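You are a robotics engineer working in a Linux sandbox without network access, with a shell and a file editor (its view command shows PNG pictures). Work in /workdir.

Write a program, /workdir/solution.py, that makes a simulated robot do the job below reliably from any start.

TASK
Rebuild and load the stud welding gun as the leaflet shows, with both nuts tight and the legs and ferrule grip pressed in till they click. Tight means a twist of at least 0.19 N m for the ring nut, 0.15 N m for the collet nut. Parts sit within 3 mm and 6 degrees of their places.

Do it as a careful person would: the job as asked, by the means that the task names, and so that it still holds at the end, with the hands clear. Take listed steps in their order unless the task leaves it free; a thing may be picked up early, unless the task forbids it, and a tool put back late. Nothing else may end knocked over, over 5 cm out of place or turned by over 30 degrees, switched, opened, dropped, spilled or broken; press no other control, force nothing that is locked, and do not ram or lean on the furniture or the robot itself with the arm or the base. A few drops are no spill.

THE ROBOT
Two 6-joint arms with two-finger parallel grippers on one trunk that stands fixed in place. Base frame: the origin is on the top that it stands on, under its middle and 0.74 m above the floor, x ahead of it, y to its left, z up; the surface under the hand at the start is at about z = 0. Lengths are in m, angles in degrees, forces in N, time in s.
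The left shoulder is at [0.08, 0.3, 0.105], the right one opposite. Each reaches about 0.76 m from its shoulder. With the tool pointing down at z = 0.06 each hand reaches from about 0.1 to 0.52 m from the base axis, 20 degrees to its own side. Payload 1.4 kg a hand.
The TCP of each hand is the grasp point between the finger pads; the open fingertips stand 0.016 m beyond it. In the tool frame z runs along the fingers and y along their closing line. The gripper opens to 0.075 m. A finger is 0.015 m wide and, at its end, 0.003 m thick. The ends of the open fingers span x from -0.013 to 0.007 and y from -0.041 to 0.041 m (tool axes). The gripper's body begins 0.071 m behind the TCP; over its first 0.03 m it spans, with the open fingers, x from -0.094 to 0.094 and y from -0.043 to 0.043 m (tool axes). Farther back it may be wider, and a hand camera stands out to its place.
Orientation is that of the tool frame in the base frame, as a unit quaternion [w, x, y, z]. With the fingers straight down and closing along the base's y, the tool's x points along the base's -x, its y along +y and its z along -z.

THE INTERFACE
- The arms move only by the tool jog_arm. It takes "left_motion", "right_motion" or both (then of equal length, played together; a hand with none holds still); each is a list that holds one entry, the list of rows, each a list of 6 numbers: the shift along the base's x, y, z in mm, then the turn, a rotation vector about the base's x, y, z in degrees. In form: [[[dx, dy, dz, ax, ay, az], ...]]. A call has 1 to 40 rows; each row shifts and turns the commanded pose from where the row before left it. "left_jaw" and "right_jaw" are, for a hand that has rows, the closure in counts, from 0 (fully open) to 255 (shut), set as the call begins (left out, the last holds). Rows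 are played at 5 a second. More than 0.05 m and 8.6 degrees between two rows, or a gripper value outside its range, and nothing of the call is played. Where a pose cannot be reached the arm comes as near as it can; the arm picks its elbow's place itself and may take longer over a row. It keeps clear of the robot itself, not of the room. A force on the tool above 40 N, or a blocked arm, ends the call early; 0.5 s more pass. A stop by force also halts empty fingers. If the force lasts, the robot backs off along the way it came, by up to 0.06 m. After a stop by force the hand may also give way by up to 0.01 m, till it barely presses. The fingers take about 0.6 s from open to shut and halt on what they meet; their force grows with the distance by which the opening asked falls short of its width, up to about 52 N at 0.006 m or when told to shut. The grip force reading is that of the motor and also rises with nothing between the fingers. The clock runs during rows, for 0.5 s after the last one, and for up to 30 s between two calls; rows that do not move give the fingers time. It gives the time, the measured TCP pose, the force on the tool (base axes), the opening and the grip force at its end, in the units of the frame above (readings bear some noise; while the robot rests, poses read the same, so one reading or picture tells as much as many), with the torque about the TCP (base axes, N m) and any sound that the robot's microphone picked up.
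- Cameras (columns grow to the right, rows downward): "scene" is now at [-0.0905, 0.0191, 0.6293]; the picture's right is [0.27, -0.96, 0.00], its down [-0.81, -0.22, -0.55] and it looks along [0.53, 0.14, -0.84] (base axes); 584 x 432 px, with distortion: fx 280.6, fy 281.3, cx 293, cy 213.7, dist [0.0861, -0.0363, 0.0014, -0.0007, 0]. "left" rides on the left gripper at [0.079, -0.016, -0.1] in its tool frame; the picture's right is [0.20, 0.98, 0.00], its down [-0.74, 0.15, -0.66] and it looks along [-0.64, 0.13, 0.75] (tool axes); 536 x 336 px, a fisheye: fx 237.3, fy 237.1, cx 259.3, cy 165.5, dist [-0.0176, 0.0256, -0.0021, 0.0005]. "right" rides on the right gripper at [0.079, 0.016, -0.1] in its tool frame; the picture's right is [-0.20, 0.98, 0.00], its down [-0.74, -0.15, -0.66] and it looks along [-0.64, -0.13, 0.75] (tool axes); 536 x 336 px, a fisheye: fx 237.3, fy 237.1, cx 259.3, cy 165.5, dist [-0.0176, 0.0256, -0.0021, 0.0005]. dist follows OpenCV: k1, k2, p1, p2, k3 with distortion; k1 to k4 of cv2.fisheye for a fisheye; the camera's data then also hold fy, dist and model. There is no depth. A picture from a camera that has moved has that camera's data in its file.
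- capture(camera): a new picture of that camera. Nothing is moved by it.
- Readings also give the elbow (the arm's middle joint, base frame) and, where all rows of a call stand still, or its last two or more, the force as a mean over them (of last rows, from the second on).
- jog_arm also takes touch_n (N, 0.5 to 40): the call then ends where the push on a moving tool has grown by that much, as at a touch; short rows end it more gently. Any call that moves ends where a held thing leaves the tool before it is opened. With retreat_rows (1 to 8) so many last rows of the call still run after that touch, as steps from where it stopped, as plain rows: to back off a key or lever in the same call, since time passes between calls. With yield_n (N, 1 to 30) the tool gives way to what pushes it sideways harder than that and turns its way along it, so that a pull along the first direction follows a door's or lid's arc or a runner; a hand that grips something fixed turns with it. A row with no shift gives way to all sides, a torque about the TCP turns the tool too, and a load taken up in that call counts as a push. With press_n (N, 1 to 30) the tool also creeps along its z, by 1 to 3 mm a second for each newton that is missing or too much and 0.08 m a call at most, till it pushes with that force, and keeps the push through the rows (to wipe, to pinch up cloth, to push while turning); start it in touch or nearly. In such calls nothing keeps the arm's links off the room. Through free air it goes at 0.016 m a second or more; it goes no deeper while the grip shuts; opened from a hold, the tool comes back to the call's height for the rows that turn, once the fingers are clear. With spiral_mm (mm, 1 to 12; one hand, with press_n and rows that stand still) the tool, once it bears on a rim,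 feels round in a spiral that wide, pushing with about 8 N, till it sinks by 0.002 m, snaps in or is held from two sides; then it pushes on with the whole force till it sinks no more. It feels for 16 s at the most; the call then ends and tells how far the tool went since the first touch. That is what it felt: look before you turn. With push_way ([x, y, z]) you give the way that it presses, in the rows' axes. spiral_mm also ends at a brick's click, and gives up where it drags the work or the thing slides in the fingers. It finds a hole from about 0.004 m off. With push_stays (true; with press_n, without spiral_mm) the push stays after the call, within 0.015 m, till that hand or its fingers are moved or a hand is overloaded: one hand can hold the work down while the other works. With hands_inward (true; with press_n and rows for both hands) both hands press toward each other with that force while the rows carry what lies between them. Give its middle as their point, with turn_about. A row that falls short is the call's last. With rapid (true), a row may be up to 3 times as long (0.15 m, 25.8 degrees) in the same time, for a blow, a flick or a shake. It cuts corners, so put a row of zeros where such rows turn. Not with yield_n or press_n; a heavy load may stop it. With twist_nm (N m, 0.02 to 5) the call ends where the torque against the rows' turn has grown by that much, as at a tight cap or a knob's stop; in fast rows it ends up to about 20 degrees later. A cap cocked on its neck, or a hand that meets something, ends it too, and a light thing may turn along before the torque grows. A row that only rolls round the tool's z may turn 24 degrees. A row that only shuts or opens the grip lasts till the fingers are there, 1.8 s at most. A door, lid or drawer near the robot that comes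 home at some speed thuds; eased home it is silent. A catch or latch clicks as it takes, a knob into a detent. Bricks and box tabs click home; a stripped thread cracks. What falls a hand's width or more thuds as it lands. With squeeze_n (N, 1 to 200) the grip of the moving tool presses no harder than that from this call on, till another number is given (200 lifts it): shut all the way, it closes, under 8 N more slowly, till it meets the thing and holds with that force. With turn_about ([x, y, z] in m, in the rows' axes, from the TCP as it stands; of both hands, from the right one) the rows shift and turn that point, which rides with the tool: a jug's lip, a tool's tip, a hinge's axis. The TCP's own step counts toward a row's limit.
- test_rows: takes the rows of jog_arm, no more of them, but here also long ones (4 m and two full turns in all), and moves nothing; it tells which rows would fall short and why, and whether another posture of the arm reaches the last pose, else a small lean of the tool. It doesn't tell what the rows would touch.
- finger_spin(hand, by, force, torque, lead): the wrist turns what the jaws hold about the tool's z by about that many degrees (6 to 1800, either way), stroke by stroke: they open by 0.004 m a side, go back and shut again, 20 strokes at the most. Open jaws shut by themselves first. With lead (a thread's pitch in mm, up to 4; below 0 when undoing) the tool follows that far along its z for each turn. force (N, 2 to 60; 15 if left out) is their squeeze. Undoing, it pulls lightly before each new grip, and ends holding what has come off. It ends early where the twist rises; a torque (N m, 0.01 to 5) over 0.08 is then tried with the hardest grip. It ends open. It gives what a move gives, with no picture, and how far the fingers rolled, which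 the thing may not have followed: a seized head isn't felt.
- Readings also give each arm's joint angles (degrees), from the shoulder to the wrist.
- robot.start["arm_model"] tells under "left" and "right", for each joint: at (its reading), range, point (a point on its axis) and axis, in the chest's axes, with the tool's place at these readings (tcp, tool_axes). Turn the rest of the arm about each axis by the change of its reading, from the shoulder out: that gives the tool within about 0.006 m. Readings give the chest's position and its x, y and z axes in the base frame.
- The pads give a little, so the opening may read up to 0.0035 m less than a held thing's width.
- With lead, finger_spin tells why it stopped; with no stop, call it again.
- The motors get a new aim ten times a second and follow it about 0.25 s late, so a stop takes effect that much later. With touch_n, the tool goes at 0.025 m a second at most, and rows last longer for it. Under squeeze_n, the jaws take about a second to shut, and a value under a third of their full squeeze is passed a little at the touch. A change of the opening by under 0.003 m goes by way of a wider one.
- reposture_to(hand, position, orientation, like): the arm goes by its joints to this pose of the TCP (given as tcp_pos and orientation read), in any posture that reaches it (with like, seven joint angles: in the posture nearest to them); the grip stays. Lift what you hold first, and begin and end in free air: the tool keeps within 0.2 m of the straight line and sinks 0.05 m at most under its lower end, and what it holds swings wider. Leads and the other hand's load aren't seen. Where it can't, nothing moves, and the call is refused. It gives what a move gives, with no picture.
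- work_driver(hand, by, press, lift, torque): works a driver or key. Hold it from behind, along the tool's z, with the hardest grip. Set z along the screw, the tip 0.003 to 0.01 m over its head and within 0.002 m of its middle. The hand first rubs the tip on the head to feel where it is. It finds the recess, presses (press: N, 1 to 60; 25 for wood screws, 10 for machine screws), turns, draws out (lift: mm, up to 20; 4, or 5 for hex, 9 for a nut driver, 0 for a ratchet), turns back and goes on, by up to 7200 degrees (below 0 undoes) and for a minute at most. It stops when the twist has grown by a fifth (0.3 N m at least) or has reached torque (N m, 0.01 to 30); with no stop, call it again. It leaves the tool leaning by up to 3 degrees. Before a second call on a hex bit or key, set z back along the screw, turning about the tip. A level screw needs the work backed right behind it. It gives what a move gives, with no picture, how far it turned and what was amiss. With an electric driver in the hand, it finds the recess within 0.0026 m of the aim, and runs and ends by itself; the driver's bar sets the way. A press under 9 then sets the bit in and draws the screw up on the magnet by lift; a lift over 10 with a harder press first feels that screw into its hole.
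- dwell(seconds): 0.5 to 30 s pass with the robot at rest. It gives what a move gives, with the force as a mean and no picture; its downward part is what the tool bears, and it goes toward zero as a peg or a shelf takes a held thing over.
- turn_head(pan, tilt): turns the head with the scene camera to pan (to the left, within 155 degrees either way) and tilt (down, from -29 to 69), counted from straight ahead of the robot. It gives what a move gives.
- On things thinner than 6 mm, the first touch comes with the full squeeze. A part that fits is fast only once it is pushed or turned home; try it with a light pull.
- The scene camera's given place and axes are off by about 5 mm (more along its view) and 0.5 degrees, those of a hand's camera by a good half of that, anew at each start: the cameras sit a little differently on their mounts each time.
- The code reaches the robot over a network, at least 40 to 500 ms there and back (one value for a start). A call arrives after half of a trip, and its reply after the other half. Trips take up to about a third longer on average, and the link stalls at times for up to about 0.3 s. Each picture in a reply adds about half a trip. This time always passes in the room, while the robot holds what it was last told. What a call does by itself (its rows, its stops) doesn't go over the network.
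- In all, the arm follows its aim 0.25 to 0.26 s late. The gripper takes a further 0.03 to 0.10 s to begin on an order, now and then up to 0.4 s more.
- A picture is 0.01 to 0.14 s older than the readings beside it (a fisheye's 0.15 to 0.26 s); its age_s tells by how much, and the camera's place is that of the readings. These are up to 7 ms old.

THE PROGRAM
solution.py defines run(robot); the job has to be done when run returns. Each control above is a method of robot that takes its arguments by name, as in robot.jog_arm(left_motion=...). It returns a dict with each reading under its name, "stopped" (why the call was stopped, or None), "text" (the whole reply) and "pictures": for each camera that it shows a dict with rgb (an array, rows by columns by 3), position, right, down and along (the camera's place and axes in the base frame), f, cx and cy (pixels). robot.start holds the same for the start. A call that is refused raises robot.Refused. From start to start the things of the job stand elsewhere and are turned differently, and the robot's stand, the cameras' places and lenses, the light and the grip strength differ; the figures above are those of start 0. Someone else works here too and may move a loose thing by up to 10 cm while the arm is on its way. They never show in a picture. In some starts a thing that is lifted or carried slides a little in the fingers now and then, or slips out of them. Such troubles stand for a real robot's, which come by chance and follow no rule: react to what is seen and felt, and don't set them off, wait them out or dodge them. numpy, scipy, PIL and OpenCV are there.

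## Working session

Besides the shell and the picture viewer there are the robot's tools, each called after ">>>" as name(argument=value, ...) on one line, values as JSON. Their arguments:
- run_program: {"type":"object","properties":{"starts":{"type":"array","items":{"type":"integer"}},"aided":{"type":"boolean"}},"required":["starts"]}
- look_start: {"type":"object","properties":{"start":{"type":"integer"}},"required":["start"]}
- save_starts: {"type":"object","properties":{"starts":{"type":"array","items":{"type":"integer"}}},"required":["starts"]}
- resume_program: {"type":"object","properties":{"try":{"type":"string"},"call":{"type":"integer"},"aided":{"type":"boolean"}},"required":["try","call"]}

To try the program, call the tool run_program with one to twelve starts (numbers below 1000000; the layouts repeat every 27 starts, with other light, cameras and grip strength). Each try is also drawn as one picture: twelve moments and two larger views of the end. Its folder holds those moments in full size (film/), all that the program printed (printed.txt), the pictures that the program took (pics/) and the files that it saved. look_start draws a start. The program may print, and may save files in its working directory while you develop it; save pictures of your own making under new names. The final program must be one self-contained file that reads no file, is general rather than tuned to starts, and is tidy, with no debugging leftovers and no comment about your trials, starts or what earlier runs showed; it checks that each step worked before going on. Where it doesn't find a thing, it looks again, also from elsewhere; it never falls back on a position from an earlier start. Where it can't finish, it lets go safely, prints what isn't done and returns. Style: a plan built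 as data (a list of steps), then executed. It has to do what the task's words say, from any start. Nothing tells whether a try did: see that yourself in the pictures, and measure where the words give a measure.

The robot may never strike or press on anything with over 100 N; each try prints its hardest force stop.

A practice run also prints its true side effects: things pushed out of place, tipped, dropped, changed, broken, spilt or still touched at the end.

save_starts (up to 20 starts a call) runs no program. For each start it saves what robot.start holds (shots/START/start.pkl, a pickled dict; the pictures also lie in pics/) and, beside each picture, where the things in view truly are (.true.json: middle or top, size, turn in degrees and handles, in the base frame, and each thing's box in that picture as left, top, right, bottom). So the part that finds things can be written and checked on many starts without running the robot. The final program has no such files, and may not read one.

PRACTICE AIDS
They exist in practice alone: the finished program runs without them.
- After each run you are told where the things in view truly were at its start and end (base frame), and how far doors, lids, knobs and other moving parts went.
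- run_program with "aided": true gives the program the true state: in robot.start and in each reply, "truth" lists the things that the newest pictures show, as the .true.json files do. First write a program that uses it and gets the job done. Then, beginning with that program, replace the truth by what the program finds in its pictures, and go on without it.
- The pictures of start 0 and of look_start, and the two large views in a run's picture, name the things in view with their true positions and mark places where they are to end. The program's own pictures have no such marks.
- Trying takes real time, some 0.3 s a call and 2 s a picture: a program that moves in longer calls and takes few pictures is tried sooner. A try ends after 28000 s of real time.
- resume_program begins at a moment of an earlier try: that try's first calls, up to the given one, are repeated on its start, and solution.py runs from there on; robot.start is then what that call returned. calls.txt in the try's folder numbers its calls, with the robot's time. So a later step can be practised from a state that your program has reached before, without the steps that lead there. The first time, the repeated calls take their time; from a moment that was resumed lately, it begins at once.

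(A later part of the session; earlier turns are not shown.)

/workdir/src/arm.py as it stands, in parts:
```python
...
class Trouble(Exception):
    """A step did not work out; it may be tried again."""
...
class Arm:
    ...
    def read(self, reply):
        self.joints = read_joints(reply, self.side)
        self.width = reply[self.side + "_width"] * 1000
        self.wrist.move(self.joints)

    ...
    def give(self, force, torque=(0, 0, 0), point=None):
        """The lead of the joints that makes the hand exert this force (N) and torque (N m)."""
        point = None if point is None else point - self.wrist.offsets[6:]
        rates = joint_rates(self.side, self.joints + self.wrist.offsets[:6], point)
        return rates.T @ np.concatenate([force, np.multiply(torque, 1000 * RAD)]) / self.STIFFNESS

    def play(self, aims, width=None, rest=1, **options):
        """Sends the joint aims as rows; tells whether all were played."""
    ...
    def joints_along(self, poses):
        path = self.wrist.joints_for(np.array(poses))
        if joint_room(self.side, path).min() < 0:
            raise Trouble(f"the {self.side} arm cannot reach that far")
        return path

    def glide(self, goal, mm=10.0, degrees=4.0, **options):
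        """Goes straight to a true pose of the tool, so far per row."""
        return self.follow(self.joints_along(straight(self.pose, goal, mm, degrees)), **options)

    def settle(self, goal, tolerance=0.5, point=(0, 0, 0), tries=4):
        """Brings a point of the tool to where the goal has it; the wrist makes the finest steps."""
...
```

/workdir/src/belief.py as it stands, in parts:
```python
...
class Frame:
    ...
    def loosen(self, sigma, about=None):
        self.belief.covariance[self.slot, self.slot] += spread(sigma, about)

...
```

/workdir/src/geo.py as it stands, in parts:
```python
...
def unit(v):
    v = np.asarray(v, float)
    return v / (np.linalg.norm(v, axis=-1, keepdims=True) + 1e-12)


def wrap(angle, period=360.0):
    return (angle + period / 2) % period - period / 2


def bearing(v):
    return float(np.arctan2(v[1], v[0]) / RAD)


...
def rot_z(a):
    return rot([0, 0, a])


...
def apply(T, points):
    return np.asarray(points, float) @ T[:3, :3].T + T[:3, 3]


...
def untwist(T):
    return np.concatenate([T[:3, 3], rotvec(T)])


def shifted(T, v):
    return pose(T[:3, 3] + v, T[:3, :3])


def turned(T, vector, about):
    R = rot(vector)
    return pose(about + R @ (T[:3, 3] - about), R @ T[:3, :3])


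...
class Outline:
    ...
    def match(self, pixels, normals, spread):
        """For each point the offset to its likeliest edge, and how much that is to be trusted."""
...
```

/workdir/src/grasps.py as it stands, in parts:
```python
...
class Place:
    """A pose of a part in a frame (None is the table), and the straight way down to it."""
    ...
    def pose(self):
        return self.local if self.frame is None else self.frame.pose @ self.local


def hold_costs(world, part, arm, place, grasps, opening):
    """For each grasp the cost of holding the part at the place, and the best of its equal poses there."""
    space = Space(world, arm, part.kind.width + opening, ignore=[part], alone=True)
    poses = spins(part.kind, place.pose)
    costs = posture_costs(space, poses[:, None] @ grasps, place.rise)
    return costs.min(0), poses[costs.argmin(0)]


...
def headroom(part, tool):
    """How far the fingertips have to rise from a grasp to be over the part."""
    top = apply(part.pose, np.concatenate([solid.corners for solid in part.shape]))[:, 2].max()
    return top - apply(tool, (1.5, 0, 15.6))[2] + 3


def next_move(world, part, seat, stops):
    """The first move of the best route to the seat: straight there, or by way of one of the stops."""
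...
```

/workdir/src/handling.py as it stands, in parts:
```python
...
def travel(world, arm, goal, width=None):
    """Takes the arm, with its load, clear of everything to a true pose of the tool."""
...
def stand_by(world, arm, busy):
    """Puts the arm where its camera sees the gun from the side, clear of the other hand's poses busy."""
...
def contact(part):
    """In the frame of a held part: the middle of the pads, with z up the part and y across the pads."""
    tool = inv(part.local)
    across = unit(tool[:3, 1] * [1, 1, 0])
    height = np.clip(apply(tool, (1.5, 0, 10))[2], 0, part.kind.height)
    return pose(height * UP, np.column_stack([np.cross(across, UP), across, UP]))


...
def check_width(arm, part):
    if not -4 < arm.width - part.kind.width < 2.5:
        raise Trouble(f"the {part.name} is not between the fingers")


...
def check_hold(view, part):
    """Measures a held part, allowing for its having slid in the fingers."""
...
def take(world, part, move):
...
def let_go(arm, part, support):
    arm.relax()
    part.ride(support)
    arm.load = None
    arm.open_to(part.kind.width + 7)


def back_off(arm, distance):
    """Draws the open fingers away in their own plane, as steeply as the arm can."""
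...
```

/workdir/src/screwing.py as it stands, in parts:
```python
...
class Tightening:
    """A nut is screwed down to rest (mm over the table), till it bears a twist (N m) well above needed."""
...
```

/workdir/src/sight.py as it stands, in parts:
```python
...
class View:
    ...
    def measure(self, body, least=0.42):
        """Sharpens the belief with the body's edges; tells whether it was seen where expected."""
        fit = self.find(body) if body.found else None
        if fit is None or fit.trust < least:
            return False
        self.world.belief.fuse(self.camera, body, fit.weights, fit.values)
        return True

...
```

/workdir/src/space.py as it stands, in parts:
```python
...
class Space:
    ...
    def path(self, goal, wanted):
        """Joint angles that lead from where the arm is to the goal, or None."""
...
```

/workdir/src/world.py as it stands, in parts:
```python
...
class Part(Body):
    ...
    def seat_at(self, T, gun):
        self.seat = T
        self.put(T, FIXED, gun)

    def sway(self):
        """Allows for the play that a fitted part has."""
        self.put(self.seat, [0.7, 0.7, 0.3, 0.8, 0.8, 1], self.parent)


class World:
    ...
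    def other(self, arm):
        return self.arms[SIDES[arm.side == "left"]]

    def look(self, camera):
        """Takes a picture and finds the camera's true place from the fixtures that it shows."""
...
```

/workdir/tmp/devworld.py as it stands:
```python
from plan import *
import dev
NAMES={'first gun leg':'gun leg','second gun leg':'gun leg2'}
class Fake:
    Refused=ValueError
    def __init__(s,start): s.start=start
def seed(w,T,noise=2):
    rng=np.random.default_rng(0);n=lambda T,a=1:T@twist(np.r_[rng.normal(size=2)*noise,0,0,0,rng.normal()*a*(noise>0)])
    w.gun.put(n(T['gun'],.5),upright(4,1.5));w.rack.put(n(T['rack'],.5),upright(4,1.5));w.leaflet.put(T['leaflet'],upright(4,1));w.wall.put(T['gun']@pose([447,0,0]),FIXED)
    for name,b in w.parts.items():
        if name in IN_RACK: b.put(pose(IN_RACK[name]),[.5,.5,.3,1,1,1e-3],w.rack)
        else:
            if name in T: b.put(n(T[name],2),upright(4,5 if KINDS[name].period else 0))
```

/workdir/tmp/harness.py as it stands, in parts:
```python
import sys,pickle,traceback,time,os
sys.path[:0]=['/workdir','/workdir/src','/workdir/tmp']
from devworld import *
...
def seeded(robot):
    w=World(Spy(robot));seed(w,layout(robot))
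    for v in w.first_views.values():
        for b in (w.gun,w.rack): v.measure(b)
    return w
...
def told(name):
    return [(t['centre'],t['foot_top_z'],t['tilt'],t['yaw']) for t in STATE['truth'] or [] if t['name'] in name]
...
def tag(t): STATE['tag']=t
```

>>> run_program(starts=[1,6,25,16], aided=true)

```text
start 1: the program ran to its end; ended at 261 s after 165 calls; force stops 0; side effects: sg leg1 is still touched; picture: runs/027_start1/film.png
truly, at the start (base frame, m): plunge spring middle [0.352, 0.196, 0.011], turned -159.0 degrees; gun piston middle [0.43, 0.287, 0.029], turned -28.0 degrees; dust bellows middle [0.241, 0.336, 0.011], turned 68.0 degrees; stud collet middle [0.418, 0.124, 0.019], turned 62.0 degrees; long weld stud middle [0.38, -0.245, 0.029], turned -90.0 degrees; foot plate middle [0.155, -0.067, 0.006], turned -107.0 degrees; ceramic ferrule middle [0.522, -0.233, 0.008], turned 116.0 degrees; ring nut middle [0.158, 0.154, 0.008], turned 108.0 degrees; collet nut middle [0.224, 0.183, 0.008], turned -36.0 degrees; gun leg middle [0.38, -0.295, 0.063], turned -90.0 degrees; gun leg middle [0.38, -0.345, 0.063], turned -90.0 degrees; ferrule grip middle [0.293, -0.1, 0.01], turned -161.0 degrees; leaflet middle [0.606, 0.314, 0.133], turned -76.0 degrees
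truly, at the end (base frame, m): plunge spring middle [0.352, 0.196, 0.011], turned -159.0 degrees; gun piston middle [0.43, 0.287, 0.029], turned -28.0 degrees; dust bellows middle [0.241, 0.336, 0.011], turned 68.0 degrees; stud collet middle [0.418, 0.124, 0.019], turned 62.0 degrees; long weld stud middle [0.38, -0.245, 0.029], turned -90.0 degrees; foot plate middle [0.155, -0.067, 0.006], turned -107.0 degrees; ceramic ferrule middle [0.522, -0.233, 0.008], turned 116.0 degrees; ring nut middle [0.158, 0.154, 0.008], turned 108.0 degrees; collet nut middle [0.224, 0.183, 0.008], turned -36.0 degrees; gun leg middle [0.38, -0.295, 0.063], turned -90.0 degrees; gun leg middle [0.329, -0.046, 0.182], turned -60.0 degrees; ferrule grip middle [0.293, -0.1, 0.01], turned -161.0 degrees; leaflet middle [0.606, 0.314, 0.133], turned -76.0 degrees
right 20.010133587506665 67.49426155817498
theta 8 e 2 F 3 2.5 err [0. 0.] | touch 115.5 [-0.37 -2.19] | drag 114.5 [-0.4   1.61] | up 114.1 --
theta 8 e 2 F 3 2.5 err [-0.59 -0.81] | touch 115.2 [-0.53 -2.55] | drag 110.2 [-1.4   1.79] | up 104.0 IN
theta 8 e 2 F 3 2.5 err [-1.47 -0.29] | touch 115.0 [-1.58 -0.5 ] | drag 114.0 [-2.46  4.74] | up 113.7 --
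theta 8 e 2 F 3 2.5 err [-1.7   1.05] | touch 114.3 [-1.9  -1.24] | drag 110.3 [-3.   2.3] | up 104.2 IN
theta 5 e 2 F 3 2.5 err [0. 0.] | touch 114.1 [ 0.06 -2.87] | drag 113.3 [-0.2   2.34] | up 113.4 --
theta 5 e 2 F 3 2.5 err [0.46 0.89] | touch 115.4 [ 0.69 -0.63] | drag 114.8 [0.06 2.9 ] | up 114.3 --
theta 5 e 2 F 3 2.5 err [1.42 0.48] | touch 113.9 [ 1.47 -1.98] | drag 113.4 [1.05 4.83] | up 113.2 --
theta 5 e 2 F 3 2.5 err [ 1.83 -0.8 ] | touch 115.5 [ 1.63 -3.65] | drag 115.0 [1.16 1.6 ] | up 114.2 --
theta 8 e 2 F 1.5 1.5 err [0. 0.] | touch 114.5 [ 1.08 -2.07] | drag 113.6 [0.58 3.54] | up 113.5 --
theta 8 e 2 F 1.5 1.5 err [-0.33 -0.94] | touch 114.8 [ 0.58 -2.89] | drag 114.3 [-0.98  0.99] | up 103.0 IN
theta 8 e 2 F 1.5 1.5 err [-1.33 -0.69] | touch 113.7 [-0.02 -2.38] | drag 113.3 [-0.87  1.73] | up 113.0 --
theta 8 e 2 F 1.5 1.5 err [-1.93  0.54] | touch 114.5 [-1.01 -1.62] | drag 112.0 [-3.26  1.71] | up 103.7 IN
theta 5 e 1.5 F 2 1.5 err [0. 0.] | touch 113.9 [ 0.74 -1.43] | drag 112.7 [1.34 1.38] | up 105.8 IN
theta 5 e 1.5 F 2 1.5 err [0.2  0.98] | touch 115.3 [0.23 0.06] | drag 113.1 [-1.03  3.35] | up 104.7 IN
theta 5 e 1.5 F 2 1.5 err [1.22 0.87] | touch 114.5 [ 2.07 -0.33] | drag 114.0 [1.17 1.84] | up 103.3 IN
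theta 5 e 1.5 F 2 1.5 err [ 1.98 -0.27] | touch 115.1 [ 1.49 -1.98] | drag 112.0 [-0.44  1.37] | up 104.6 IN
real 183 s cpu 7 s

start 6: the program ran to its end; ended at 219 s after 171 calls; force stops 0; side effects: sg leg1 is still touched; picture: runs/027_start6/film.png
truly, at the start (base frame, m): plunge spring middle [0.35, 0.269, 0.011], turned 132.0 degrees; gun piston middle [0.306, 0.285, 0.029], turned -148.0 degrees; dust bellows middle [0.191, 0.169, 0.011], turned -109.0 degrees; stud collet middle [0.248, -0.117, 0.019], turned -8.0 degrees; long weld stud middle [0.38, -0.145, 0.029], turned -90.0 degrees; foot plate middle [0.476, -0.176, 0.006], turned -127.0 degrees; ceramic ferrule middle [0.331, -0.252, 0.008], turned 65.0 degrees; ring nut middle [0.171, 0.037, 0.008], turned 31.0 degrees; collet nut middle [0.254, 0.239, 0.008], turned 78.0 degrees; gun leg middle [0.38, -0.195, 0.063], turned -90.0 degrees; gun leg middle [0.38, -0.245, 0.063], turned -90.0 degrees; ferrule grip middle [0.257, -0.071, 0.01], turned -126.0 degrees; leaflet middle [0.61, 0.311, 0.133], turned -98.0 degrees
truly, at the end (base frame, m): plunge spring middle [0.35, 0.269, 0.011], turned 132.0 degrees; gun piston middle [0.306, 0.285, 0.029], turned -148.0 degrees; dust bellows middle [0.191, 0.169, 0.011], turned -109.0 degrees; stud collet middle [0.248, -0.117, 0.019], turned -8.0 degrees; long weld stud middle [0.38, -0.145, 0.029], turned -90.0 degrees; foot plate middle [0.476, -0.176, 0.006], turned -127.0 degrees; ceramic ferrule middle [0.331, -0.252, 0.008], turned 65.0 degrees; ring nut middle [0.171, 0.037, 0.008], turned 31.0 degrees; collet nut middle [0.254, 0.239, 0.008], turned 78.0 degrees; gun leg middle [0.38, -0.195, 0.063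], turned -90.0 degrees; gun leg middle [0.331, 0.056, 0.181], turned -78.0 degrees; ferrule grip middle [0.257, -0.071, 0.01], turned -126.0 degrees; leaflet middle [0.61, 0.311, 0.133], turned -98.0 degrees
right 29.996910476006903 43.91366741819848
theta 8 e 2 F 3 2.5 err [0. 0.] | touch 113.6 [ 0.49 -2.57] | drag 111.3 [0.94 2.02] | up 101.2 IN
theta 8 e 2 F 3 2.5 err [-0.71 -0.7 ] | touch 115.5 [-0.38 -3.05] | drag 112.4 [-1.33  1.78] | up 105.3 IN
theta 8 e 2 F 3 2.5 err [-1.5  -0.04] | touch 115.3 [-0.92 -2.86] | drag 108.3 [1.1  2.07] | up 104.7 IN
theta 8 e 2 F 3 2.5 err [-1.5   1.32] | touch 115.9 [-2.03 -1.17] | drag 113.3 [-1.05  3.46] | up 104.8 IN
theta 5 e 2 F 3 2.5 err [0. 0.] | touch 116.4 [-0.78 -1.95] | drag 110.8 [1.   2.12] | up 105.3 IN
theta 5 e 2 F 3 2.5 err [0.61 0.8 ] | touch 115.4 [ 0.11 -1.41] | drag 114.0 [-1.13  2.84] | up 104.9 IN
theta 5 e 2 F 3 2.5 err [1.48 0.24] | touch 115.1 [ 1.48 -1.65] | drag 112.0 [0.98 2.91] | up 109.2 IN
theta 5 e 2 F 3 2.5 err [ 1.67 -1.1 ] | touch 115.9 [ 2.49 -4.53] | drag 114.8 [1.59 1.59] | up 114.7 --
theta 8 e 2 F 1.5 1.5 err [0. 0.] | touch 114.4 [-0.21 -1.13] | drag 112.5 [0.48 1.61] | up 102.5 IN
theta 8 e 2 F 1.5 1.5 err [-0.49 -0.87] | touch 115.8 [-0.09 -2.73] | drag 114.4 [-1.78  1.22] | up 106.1 IN
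theta 8 e 2 F 1.5 1.5 err [-1.43 -0.45] | touch 114.8 [-0.62 -1.9 ] | drag 111.6 [0.55 2.67] | up 104.8 IN
theta 8 e 2 F 1.5 1.5 err [-1.81  0.85] | touch 115.9 [-2.32 -2.33] | drag 115.0 [-2.11  1.36] | up 104.9 IN
theta 5 e 1.5 F 2 1.5 err [0. 0.] | touch 114.3 [ 0.86 -2.31] | drag 112.2 [1.41 2.08] | up 106.6 IN
theta 5 e 1.5 F 2 1.5 err [0.36 0.93] | touch 116.4 [ 0.07 -0.99] | drag 112.9 [-1.17  1.87] | up 105.5 IN
theta 5 e 1.5 F 2 1.5 err [1.35 0.64] | touch 114.5 [ 2.47 -0.6 ] | drag 110.3 [0.79 2.37] | up 101.3 IN
theta 5 e 1.5 F 2 1.5 err [ 1.91 -0.6 ] | touch 115.9 [ 1.16 -1.65] | drag 115.0 [0.25 1.21] | up 104.9 IN
real 174 s cpu 7 s

start 25: the program ran to its end; ended at 281 s after 163 calls; force stops 0; side effects: sg leg1 is still touched; picture: runs/027_start25/film.png
truly, at the start (base frame, m): plunge spring middle [0.178, 0.034, 0.011], turned -83.0 degrees; gun piston middle [0.331, 0.173, 0.029], turned 167.0 degrees; dust bellows middle [0.339, 0.432, 0.011], turned -79.0 degrees; stud collet middle [0.42, -0.212, 0.019], turned 170.0 degrees; long weld stud middle [0.33, -0.195, 0.029], turned -90.0 degrees; foot plate middle [0.185, -0.226, 0.006], turned -39.0 degrees; ceramic ferrule middle [0.004, -0.188, 0.008], turned -159.0 degrees; ring nut middle [0.393, 0.088, 0.008], turned 114.0 degrees; collet nut middle [0.279, 0.237, 0.008], turned 22.0 degrees; gun leg middle [0.33, -0.245, 0.063], turned -90.0 degrees; gun leg middle [0.33, -0.295, 0.063], turned -90.0 degrees; ferrule grip middle [0.403, -0.016, 0.01], turned 1.0 degrees; leaflet middle [0.483, 0.388, 0.133], turned -91.0 degrees
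truly, at the end (base frame, m): plunge spring middle [0.178, 0.034, 0.011], turned -83.0 degrees; gun piston middle [0.331, 0.173, 0.029], turned 167.0 degrees; dust bellows middle [0.339, 0.432, 0.011], turned -79.0 degrees; stud collet middle [0.42, -0.212, 0.019], turned 170.0 degrees; long weld stud middle [0.33, -0.195, 0.029], turned -90.0 degrees; foot plate middle [0.185, -0.226, 0.006], turned -39.0 degrees; ceramic ferrule middle [0.004, -0.188, 0.008], turned -159.0 degrees; ring nut middle [0.393, 0.088, 0.008], turned 114.0 degrees; collet nut middle [0.279, 0.237, 0.008], turned 22.0 degrees; gun leg middle [0.33, -0.245, 0.063], turned -90.0 degrees; gun leg middle [0.281, 0.003, 0.181], turned -49.0 degrees; ferrule grip middle [0.403, -0.016, 0.01], turned 1.0 degrees; leaflet middle [0.483, 0.388, 0.133], turned -91.0 degrees
right 20.007546710085673 69.57900666059075
theta 8 e 2 F 3 2.5 err [0. 0.] | touch 115.0 [ 0.16 -2.59] | drag 113.6 [2.61 0.81] | up 114.0 --
theta 8 e 2 F 3 2.5 err [-0.82 -0.57] | touch 116.3 [-1.34 -2.8 ] | drag 114.9 [-1.13  1.82] | up 103.1 IN
theta 8 e 2 F 3 2.5 err [-1.48  0.23] | touch 114.9 [-1.51 -1.83] | drag 111.5 [0.89 2.25] | up 103.7 IN
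theta 8 e 2 F 3 2.5 err [-1.25  1.56] | touch 112.8 [ 0.22 -0.66] | drag 111.5 [0.21 2.81] | up 106.1 IN
theta 5 e 2 F 3 2.5 err [0. 0.] | touch 114.4 [-0.2  -2.32] | drag 110.0 [0.87 2.05] | up 104.4 IN
theta 5 e 2 F 3 2.5 err [0.74 0.68] | touch 112.9 [-0.1  -1.21] | drag 111.2 [-0.55  1.98] | up 107.3 IN
theta 5 e 2 F 3 2.5 err [ 1.5  -0.02] | touch 115.9 [ 1.3  -2.56] | drag 114.5 [1.79 3.24] | up 106.5 IN
theta 5 e 2 F 3 2.5 err [ 1.45 -1.37] | touch 116.1 [ 1.44 -2.73] | drag 115.1 [1.49 0.77] | up 114.7 --
theta 8 e 2 F 1.5 1.5 err [0. 0.] | touch 114.6 [-0.89 -1.06] | drag 113.1 [1.44 1.64] | up 104.7 IN
theta 8 e 2 F 1.5 1.5 err [-0.63 -0.77] | touch 114.0 [-0.51 -2.29] | drag 113.1 [-0.46  1.07] | up 102.7 IN
theta 8 e 2 F 1.5 1.5 err [-1.49 -0.19] | touch 115.9 [-2.01 -1.07] | drag 115.4 [-1.71  2.21] | up 115.3 --
theta 8 e 2 F 1.5 1.5 err [-1.64  1.15] | touch 113.4 [-0.88 -0.46] | drag 112.8 [-0.2   1.97] | up 102.1 IN
theta 5 e 1.5 F 2 1.5 err [0. 0.] | touch 115.0 [ 0.54 -0.34] | drag 112.0 [1.13 1.72] | up 103.8 IN
theta 5 e 1.5 F 2 1.5 err [0.52 0.86] | touch 114.5 [-0.48 -1.26] | drag 113.4 [-0.51  1.74] | up 103.7 IN
theta 5 e 1.5 F 2 1.5 err [1.44 0.41] | touch 114.2 [ 1.11 -2.42] | drag 113.4 [1.47 1.68] | up 105.6 IN
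theta 5 e 1.5 F 2 1.5 err [ 1.78 -0.91] | touch 116.3 [ 3.09 -0.92] | drag 115.9 [3.14 2.44] | up 114.3 --
real 198 s cpu 7 s

start 16: the program ran to its end; ended at 228 s after 165 calls; force stops 0; side effects: sg leg1 is still touched; picture: runs/027_start16/film.png
truly, at the start (base frame, m): plunge spring middle [0.228, 0.234, 0.011], turned 93.0 degrees; gun piston middle [0.068, -0.144, 0.029], turned -18.0 degrees; dust bellows middle [0.365, -0.066, 0.011], turned 15.0 degrees; stud collet middle [0.343, -0.248, 0.019], turned -88.0 degrees; long weld stud middle [0.33, -0.395, 0.029], turned -90.0 degrees; foot plate middle [0.06, -0.472, 0.006], turned 49.0 degrees; ceramic ferrule middle [0.124, -0.224, 0.008], turned 75.0 degrees; ring nut middle [0.292, -0.008, 0.008], turned -87.0 degrees; collet nut middle [0.156, -0.146, 0.008], turned 90.0 degrees; gun leg middle [0.33, -0.445, 0.063], turned -90.0 degrees; gun leg middle [0.33, -0.495, 0.063], turned -90.0 degrees; ferrule grip middle [0.392, -0.553, 0.01], turned -39.0 degrees; leaflet middle [0.518, 0.097, 0.133], turned -91.0 degrees
truly, at the end (base frame, m): plunge spring middle [0.228, 0.234, 0.011], turned 93.0 degrees; gun piston middle [0.068, -0.144, 0.029], turned -18.0 degrees; dust bellows middle [0.365, -0.066, 0.011], turned 15.0 degrees; stud collet middle [0.343, -0.248, 0.019], turned -88.0 degrees; long weld stud middle [0.33, -0.395, 0.029], turned -90.0 degrees; foot plate middle [0.06, -0.472, 0.006], turned 49.0 degrees; ceramic ferrule middle [0.124, -0.224, 0.008], turned 75.0 degrees; ring nut middle [0.292, -0.008, 0.008], turned -87.0 degrees; collet nut middle [0.156, -0.146, 0.008], turned 90.0 degrees; gun leg middle [0.33, -0.445, 0.063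], turned -90.0 degrees; gun leg middle [0.278, -0.196, 0.181], turned 20.0 degrees; ferrule grip middle [0.392, -0.553, 0.01], turned -39.0 degrees; leaflet middle [0.518, 0.097, 0.133], turned -91.0 degrees
right 15.0223850020794 43.890122440946
theta 8 e 2 F 3 2.5 err [0. 0.] | touch 114.0 [ 0.48 -1.88] | drag 112.3 [1.53 6.49] | up 112.8 --
theta 8 e 2 F 3 2.5 err [-0.45 -0.89] | touch 113.9 [ 0.06 -1.66] | drag 112.5 [-0.03  1.96] | up 104.5 IN
theta 8 e 2 F 3 2.5 err [-1.41 -0.52] | touch 113.7 [-0.5  -2.49] | drag 110.9 [0.48 1.65] | up 106.6 IN
theta 8 e 2 F 3 2.5 err [-1.85  0.77] | touch 115.2 [-2.23 -0.88] | drag 114.8 [-2.32  2.58] | up 114.0 --
theta 5 e 2 F 3 2.5 err [0. 0.] | touch 113.4 [ 0.56 -1.77] | drag 113.1 [0.56 2.34] | up 113.1 --
theta 5 e 2 F 3 2.5 err [0.31 0.95] | touch 113.4 [ 0.11 -1.02] | drag 111.6 [-0.39  1.92] | up 105.8 IN
theta 5 e 2 F 3 2.5 err [1.32 0.71] | touch 113.7 [ 1.03 -1.18] | drag 111.7 [2.92 3.13] | up 111.7 --
theta 5 e 2 F 3 2.5 err [ 1.94 -0.49] | touch 114.7 [ 2.22 -2.08] | drag 113.4 [0.77 1.32] | up 112.6 --
theta 8 e 2 F 1.5 1.5 err [0. 0.] | touch 114.7 [-0.74 -2.41] | drag 113.3 [0.19 2.31] | up 105.6 IN
theta 8 e 2 F 1.5 1.5 err [-0.18 -0.98] | touch 114.6 [ 0.08 -2.92] | drag 113.9 [-0.08  1.25] | up 104.4 IN
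theta 8 e 2 F 1.5 1.5 err [-1.21 -0.88] | touch 113.9 [-1.24 -3.25] | drag 113.6 [-0.95 -0.74] | up 113.8 --
theta 8 e 2 F 1.5 1.5 err [-1.99  0.22] | touch 114.4 [-2.13 -2.27] | drag 114.1 [-0.96  1.94] | up 105.3 IN
theta 5 e 1.5 F 2 1.5 err [0. 0.] | touch 114.4 [-0.5  -1.78] | drag 113.5 [0.09 2.06] | up 106.1 IN
theta 5 e 1.5 F 2 1.5 err [0.04 1.  ] | touch 114.3 [0.16 0.07] | drag 113.0 [-0.16  1.37] | up 104.9 IN
theta 5 e 1.5 F 2 1.5 err [1.07 1.05] | touch 113.9 [ 1.43 -0.37] | drag 112.6 [0.45 2.08] | up 105.3 IN
theta 5 e 1.5 F 2 1.5 err [2.   0.06] | touch 114.4 [ 1.9  -1.21] | drag 114.4 [1.73 1.23] | up 114.0 --
real 168 s cpu 8 s
```

```bash
cd /workdir; cat > src/fitting.py <<'E'
from handling import *

# ---------------------------------------------------------------- fitting a part into the gun


@dataclass
class Gate:
    """The height of a part's foot where it has to go into (way 1) or over (way -1) other parts, or the gun."""
    height: float
    way: int
    hosts: tuple


def into(height, *hosts):
    return Gate(height, 1, hosts)


def over(height, *hosts):
    return Gate(height, -1, hosts)


@dataclass
class Fitting:
    """A part goes down through its gates to rest (mm over the table) at (0, y) of the gun."""
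    name: str
    rest: float
    gates: list
    y: float = 0
    yaw: float = 0
    click: bool = False
    drop: float = 0

    def place(self, world):
        height = self.rest + self.drop
        return Place(world.gun, pose((0, self.y, height), rot_z(self.yaw)), self.gates[0].height - height + 14)

    def do(self, world):
        part = world.parts[self.name]
        place = self.place(world)
        move = next_move(world, part, place, lambda: [])
        stand_by(world, world.other(move.arm), [move.tool, move.end])
        take(world, part, move)
        Insertion(world, part, self).run()


class Insertion:
    """Guides a held part through its gates, watched by the cameras of both hands."""

    def __init__(self, world, part, fitting):
        self.world, self.part, self.fitting = world, part, fitting
        self.arm = world.arms[part.parent.side]
        costs, poses = hold_costs(world, part, self.arm, fitting.place(world), inv(part.local)[None], 7)
        if not np.isfinite(costs[0]):
            raise Trouble(f"the {part.name} cannot be brought to its place as it is held")
        self.yaw = bearing((inv(world.gun.pose) @ poses[0])[:, 0])
        self.gate = fitting.gates[0]

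    @property
    def hosts(self):
        return [self.world.parts[name] for name in self.gate.hosts]

    @property
    def height(self):
        return apply(inv(self.world.gun.pose), self.part.position)[2]

    def tool(self, height, aside=(0, 0, 0), tilt=(0, 0, 0)):
        """The tool's pose that puts the part's foot so high on the axis of the gate."""
        gun = self.world.gun.pose
        axes = [inv(gun) @ host.pose for host in self.hosts] or [pose((0, self.fitting.y, 0))]
        points = np.array([T[:3, 3] + T[:3, 2] * (self.gate.height - T[2, 3]) / T[2, 2] for T in axes])
        yaw = self.yaw + (wrap(bearing(points[0] - points[1]) - self.yaw, 180) if len(points) == 2 else 0)
        goal = shifted(gun @ pose((*points.mean(0)[:2], height), rot_z(yaw)), aside)
        return turned(goal, tilt, goal[:3, 3]) @ inv(self.part.local)

    def inspect(self, disturbed=True):
        check_width(self.arm, self.part)
        if disturbed:
            self.part.loosen([0.4, 0.05, 0.4, 0.1, 1.5, 0.7], contact(self.part))
            for host in self.hosts:
                host.sway()
        for arm in self.arm, self.world.other(self.arm):
            view = self.world.look(arm.side)
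            if arm is self.arm:
                check_hold(view, self.part)
            else:
                view.measure(self.part)
            for host in self.hosts:
                view.measure(host)

    def move_to(self, height, force=0.0, mm=2.0):
        push = self.arm.give(-force * UP, point=self.part.position)
        self.arm.glide(self.tool(height), mm, 2, push=push, free=False)

    def go_straight(self):
        if self.height > self.gate.height + 12:
            self.move_to(self.gate.height + 4, mm=4)
        self.move_to(self.gate.height - 4)

    def go_slanted(self, side):
        """Tips the part so that the rims overlap, drags it till they catch, and stands it up."""
        arm, level = self.arm, self.gate.height
        way = side * unit((self.part if self.part.kind.period == 180 else arm).pose[:3, 1] * [1, 1, 0])
        tilt = 5.5 * self.gate.way * np.cross(UP, way)
        arm.glide(self.tool(level + 4, -1.5 * way, tilt), 3, 3)
        arm.settle(self.tool(level + 4, -1.5 * way, tilt), 0.7, self.part.local[:3, 3], tries=2)
        arm.glide(self.tool(level - 1, -1.5 * way, tilt), 2, free=False)
        centred = arm.joints_along([self.tool(level - 1, tilt=tilt)])[0] + arm.bias
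        arm.play([centred + arm.give(drag * way - 2.2 * UP, point=self.part.position)
                  for drag in np.linspace(0, 1.5, 7)])
        self.move_to(level - 5, 2)

    def enter(self, gate):
        self.gate = gate
        self.go_straight()
        for attempt in range(6):
            print("   gate", gate.height, attempt, "height %.1f" % self.height, self.miss())
            if self.height > gate.height - 2.5:
                self.move_to(gate.height - 3, 2.5)
                print("    push", "height %.1f" % self.height, self.miss())
            if self.height < gate.height - 2.5:
                return
            self.move_to(gate.height + 6, mm=3)
            self.inspect()
            self.go_slanted((-1) ** attempt)
        raise Trouble(f"the {self.part.name} does not go in")

    def miss(self):
        return untwist(inv(self.tool(self.height) @ self.part.local) @ self.part.pose)

    def press_home(self):
        for force in (4, 7, 11, 15, 20):
            if "snap" not in self.world.rig.heard:
                self.move_to(self.fitting.rest - 1, force)
                print("   press", force, "height %.1f" % self.height, self.miss())
        if "snap" not in self.world.rig.heard:
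            raise Trouble(f"the {self.part.name} did not click")

    def run(self):
        world, arm, part, fitting = self.world, self.arm, self.part, self.fitting
        travel(world, arm, self.tool(self.gate.height + 16))
        world.rig.heard.clear()
        self.inspect()
        print("   hover", "height %.1f" % self.height, self.miss())
        arm.glide(self.tool(self.gate.height + 6), 3)
        self.inspect(disturbed=False)
        arm.settle(self.tool(self.gate.height + 4), 0.5, part.local[:3, 3], tries=2)
        print("   lined", "height %.1f" % self.height, self.miss())
        for gate in fitting.gates:
            self.enter(gate)
        self.move_to(fitting.rest + fitting.drop, 0 if fitting.drop else 2, mm=3)
        print("   down", "height %.1f" % self.height, self.miss())
        if fitting.click:
            self.press_home()
        clear = headroom(part, arm.pose)
        let_go(arm, part, world.gun)
        back_off(arm, max(clear + 5, 25))
        part.seat_at(pose((0, fitting.y, fitting.rest), rot_z(self.yaw)), world.gun)
E
cat > src/plan.py <<'E'
from screwing import *

LEGS = ("first gun leg", "second gun leg")
PLAN = [
    Fitting("plunge spring", 90, [into(125)], drop=24),
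    Fitting("gun piston", 112, [into(125)]),
    Fitting("ring nut", 119.7, [over(170, "gun piston"), over(159, "gun piston"), over(125)]),
    Tightening("ring nut", 115, 1.6, 0.19),
    Fitting("dust bellows", 131, [over(170, "gun piston"), over(159, "gun piston")]),
    Fitting("stud collet", 154, [into(170, "gun piston")]),
    Fitting("collet nut", 161.3, [over(192, "stud collet"), over(179, "stud collet"), over(170, "stud collet")]),
    Tightening("collet nut", 158, 1.1, 0.15),
    Fitting("long weld stud", 173, [into(192, "stud collet")]),
    Fitting("first gun leg", 90, [into(114)], y=LEG_SPAN, click=True),
    Fitting("second gun leg", 90, [into(114)], y=-LEG_SPAN, click=True),
    Fitting("foot plate", 194, [over(223, *LEGS), over(208, *LEGS)], yaw=90),
    Fitting("ferrule grip", 194.5, [over(223, "long weld stud"), over(213, "foot plate"), into(205, "foot plate")], click=True),
    Fitting("ceramic ferrule", 205, [over(223, "long weld stud"), into(214.5, "ferrule grip")], drop=3),
]
E
cat > solution.py <<'E'
import sys
sys.path[:0]=['/workdir/tmp']
from harness import *
@guarded
def run(robot):
    w=seeded(robot)
    for i,step in enumerate(PLAN):
        tag(step.name);print('>>',step.name,'t',STATE['t'],'call',STATE['calls'])
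        try: step.do(w)
        except Trouble as e:
            print('TROUBLE',e)
            for arm in w.arms.values(): w.look(arm.side)
            return
        finally:
            w.look('scene');print('  told',[t for t in told([step.name.replace('first ','').replace('second ','')])])
E
cat > tmp/sum.py <<'E'
import sys,glob,re
for d in sorted(glob.glob('/workdir/runs/%s*'%sys.argv[1])):
    t=open(d+'/printed.txt').read();print('=====',d.split('/')[-1])
    for blk in t.split('>> ')[1:]:
        ls=blk.strip().split('\n');o=[]
        for l in ls[1:]:
            m=re.match(r'\s+gate (\S+) (\d) height (\S+)',l)
            if m: o.append('%s:%s'%(m[1],m[3]) if m[2]=='0' else '/'+m[3])
            elif re.match(r'\s+(push|down|press)',l): o.append(l.split()[0][0]+(l.split()[1] if 'press' in l else '')+'='+l.split('height ')[1].split()[0])
            elif 'stroke' in l: o.append('s'+l.split()[-2]+'!'*('True' in l))
            elif 'nudge' in l: o.append(l.split()[-1])
            elif 'told' in l: o.append(l.strip()[5:])
            elif 'hover' in l or 'lined' in l or 'torque grew' in l: pass
            else: o.append('\n      '+l.strip()[:230])
        print(ls[0][:34].ljust(34),' '.join(o))
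E
```

```text
(no output)
```

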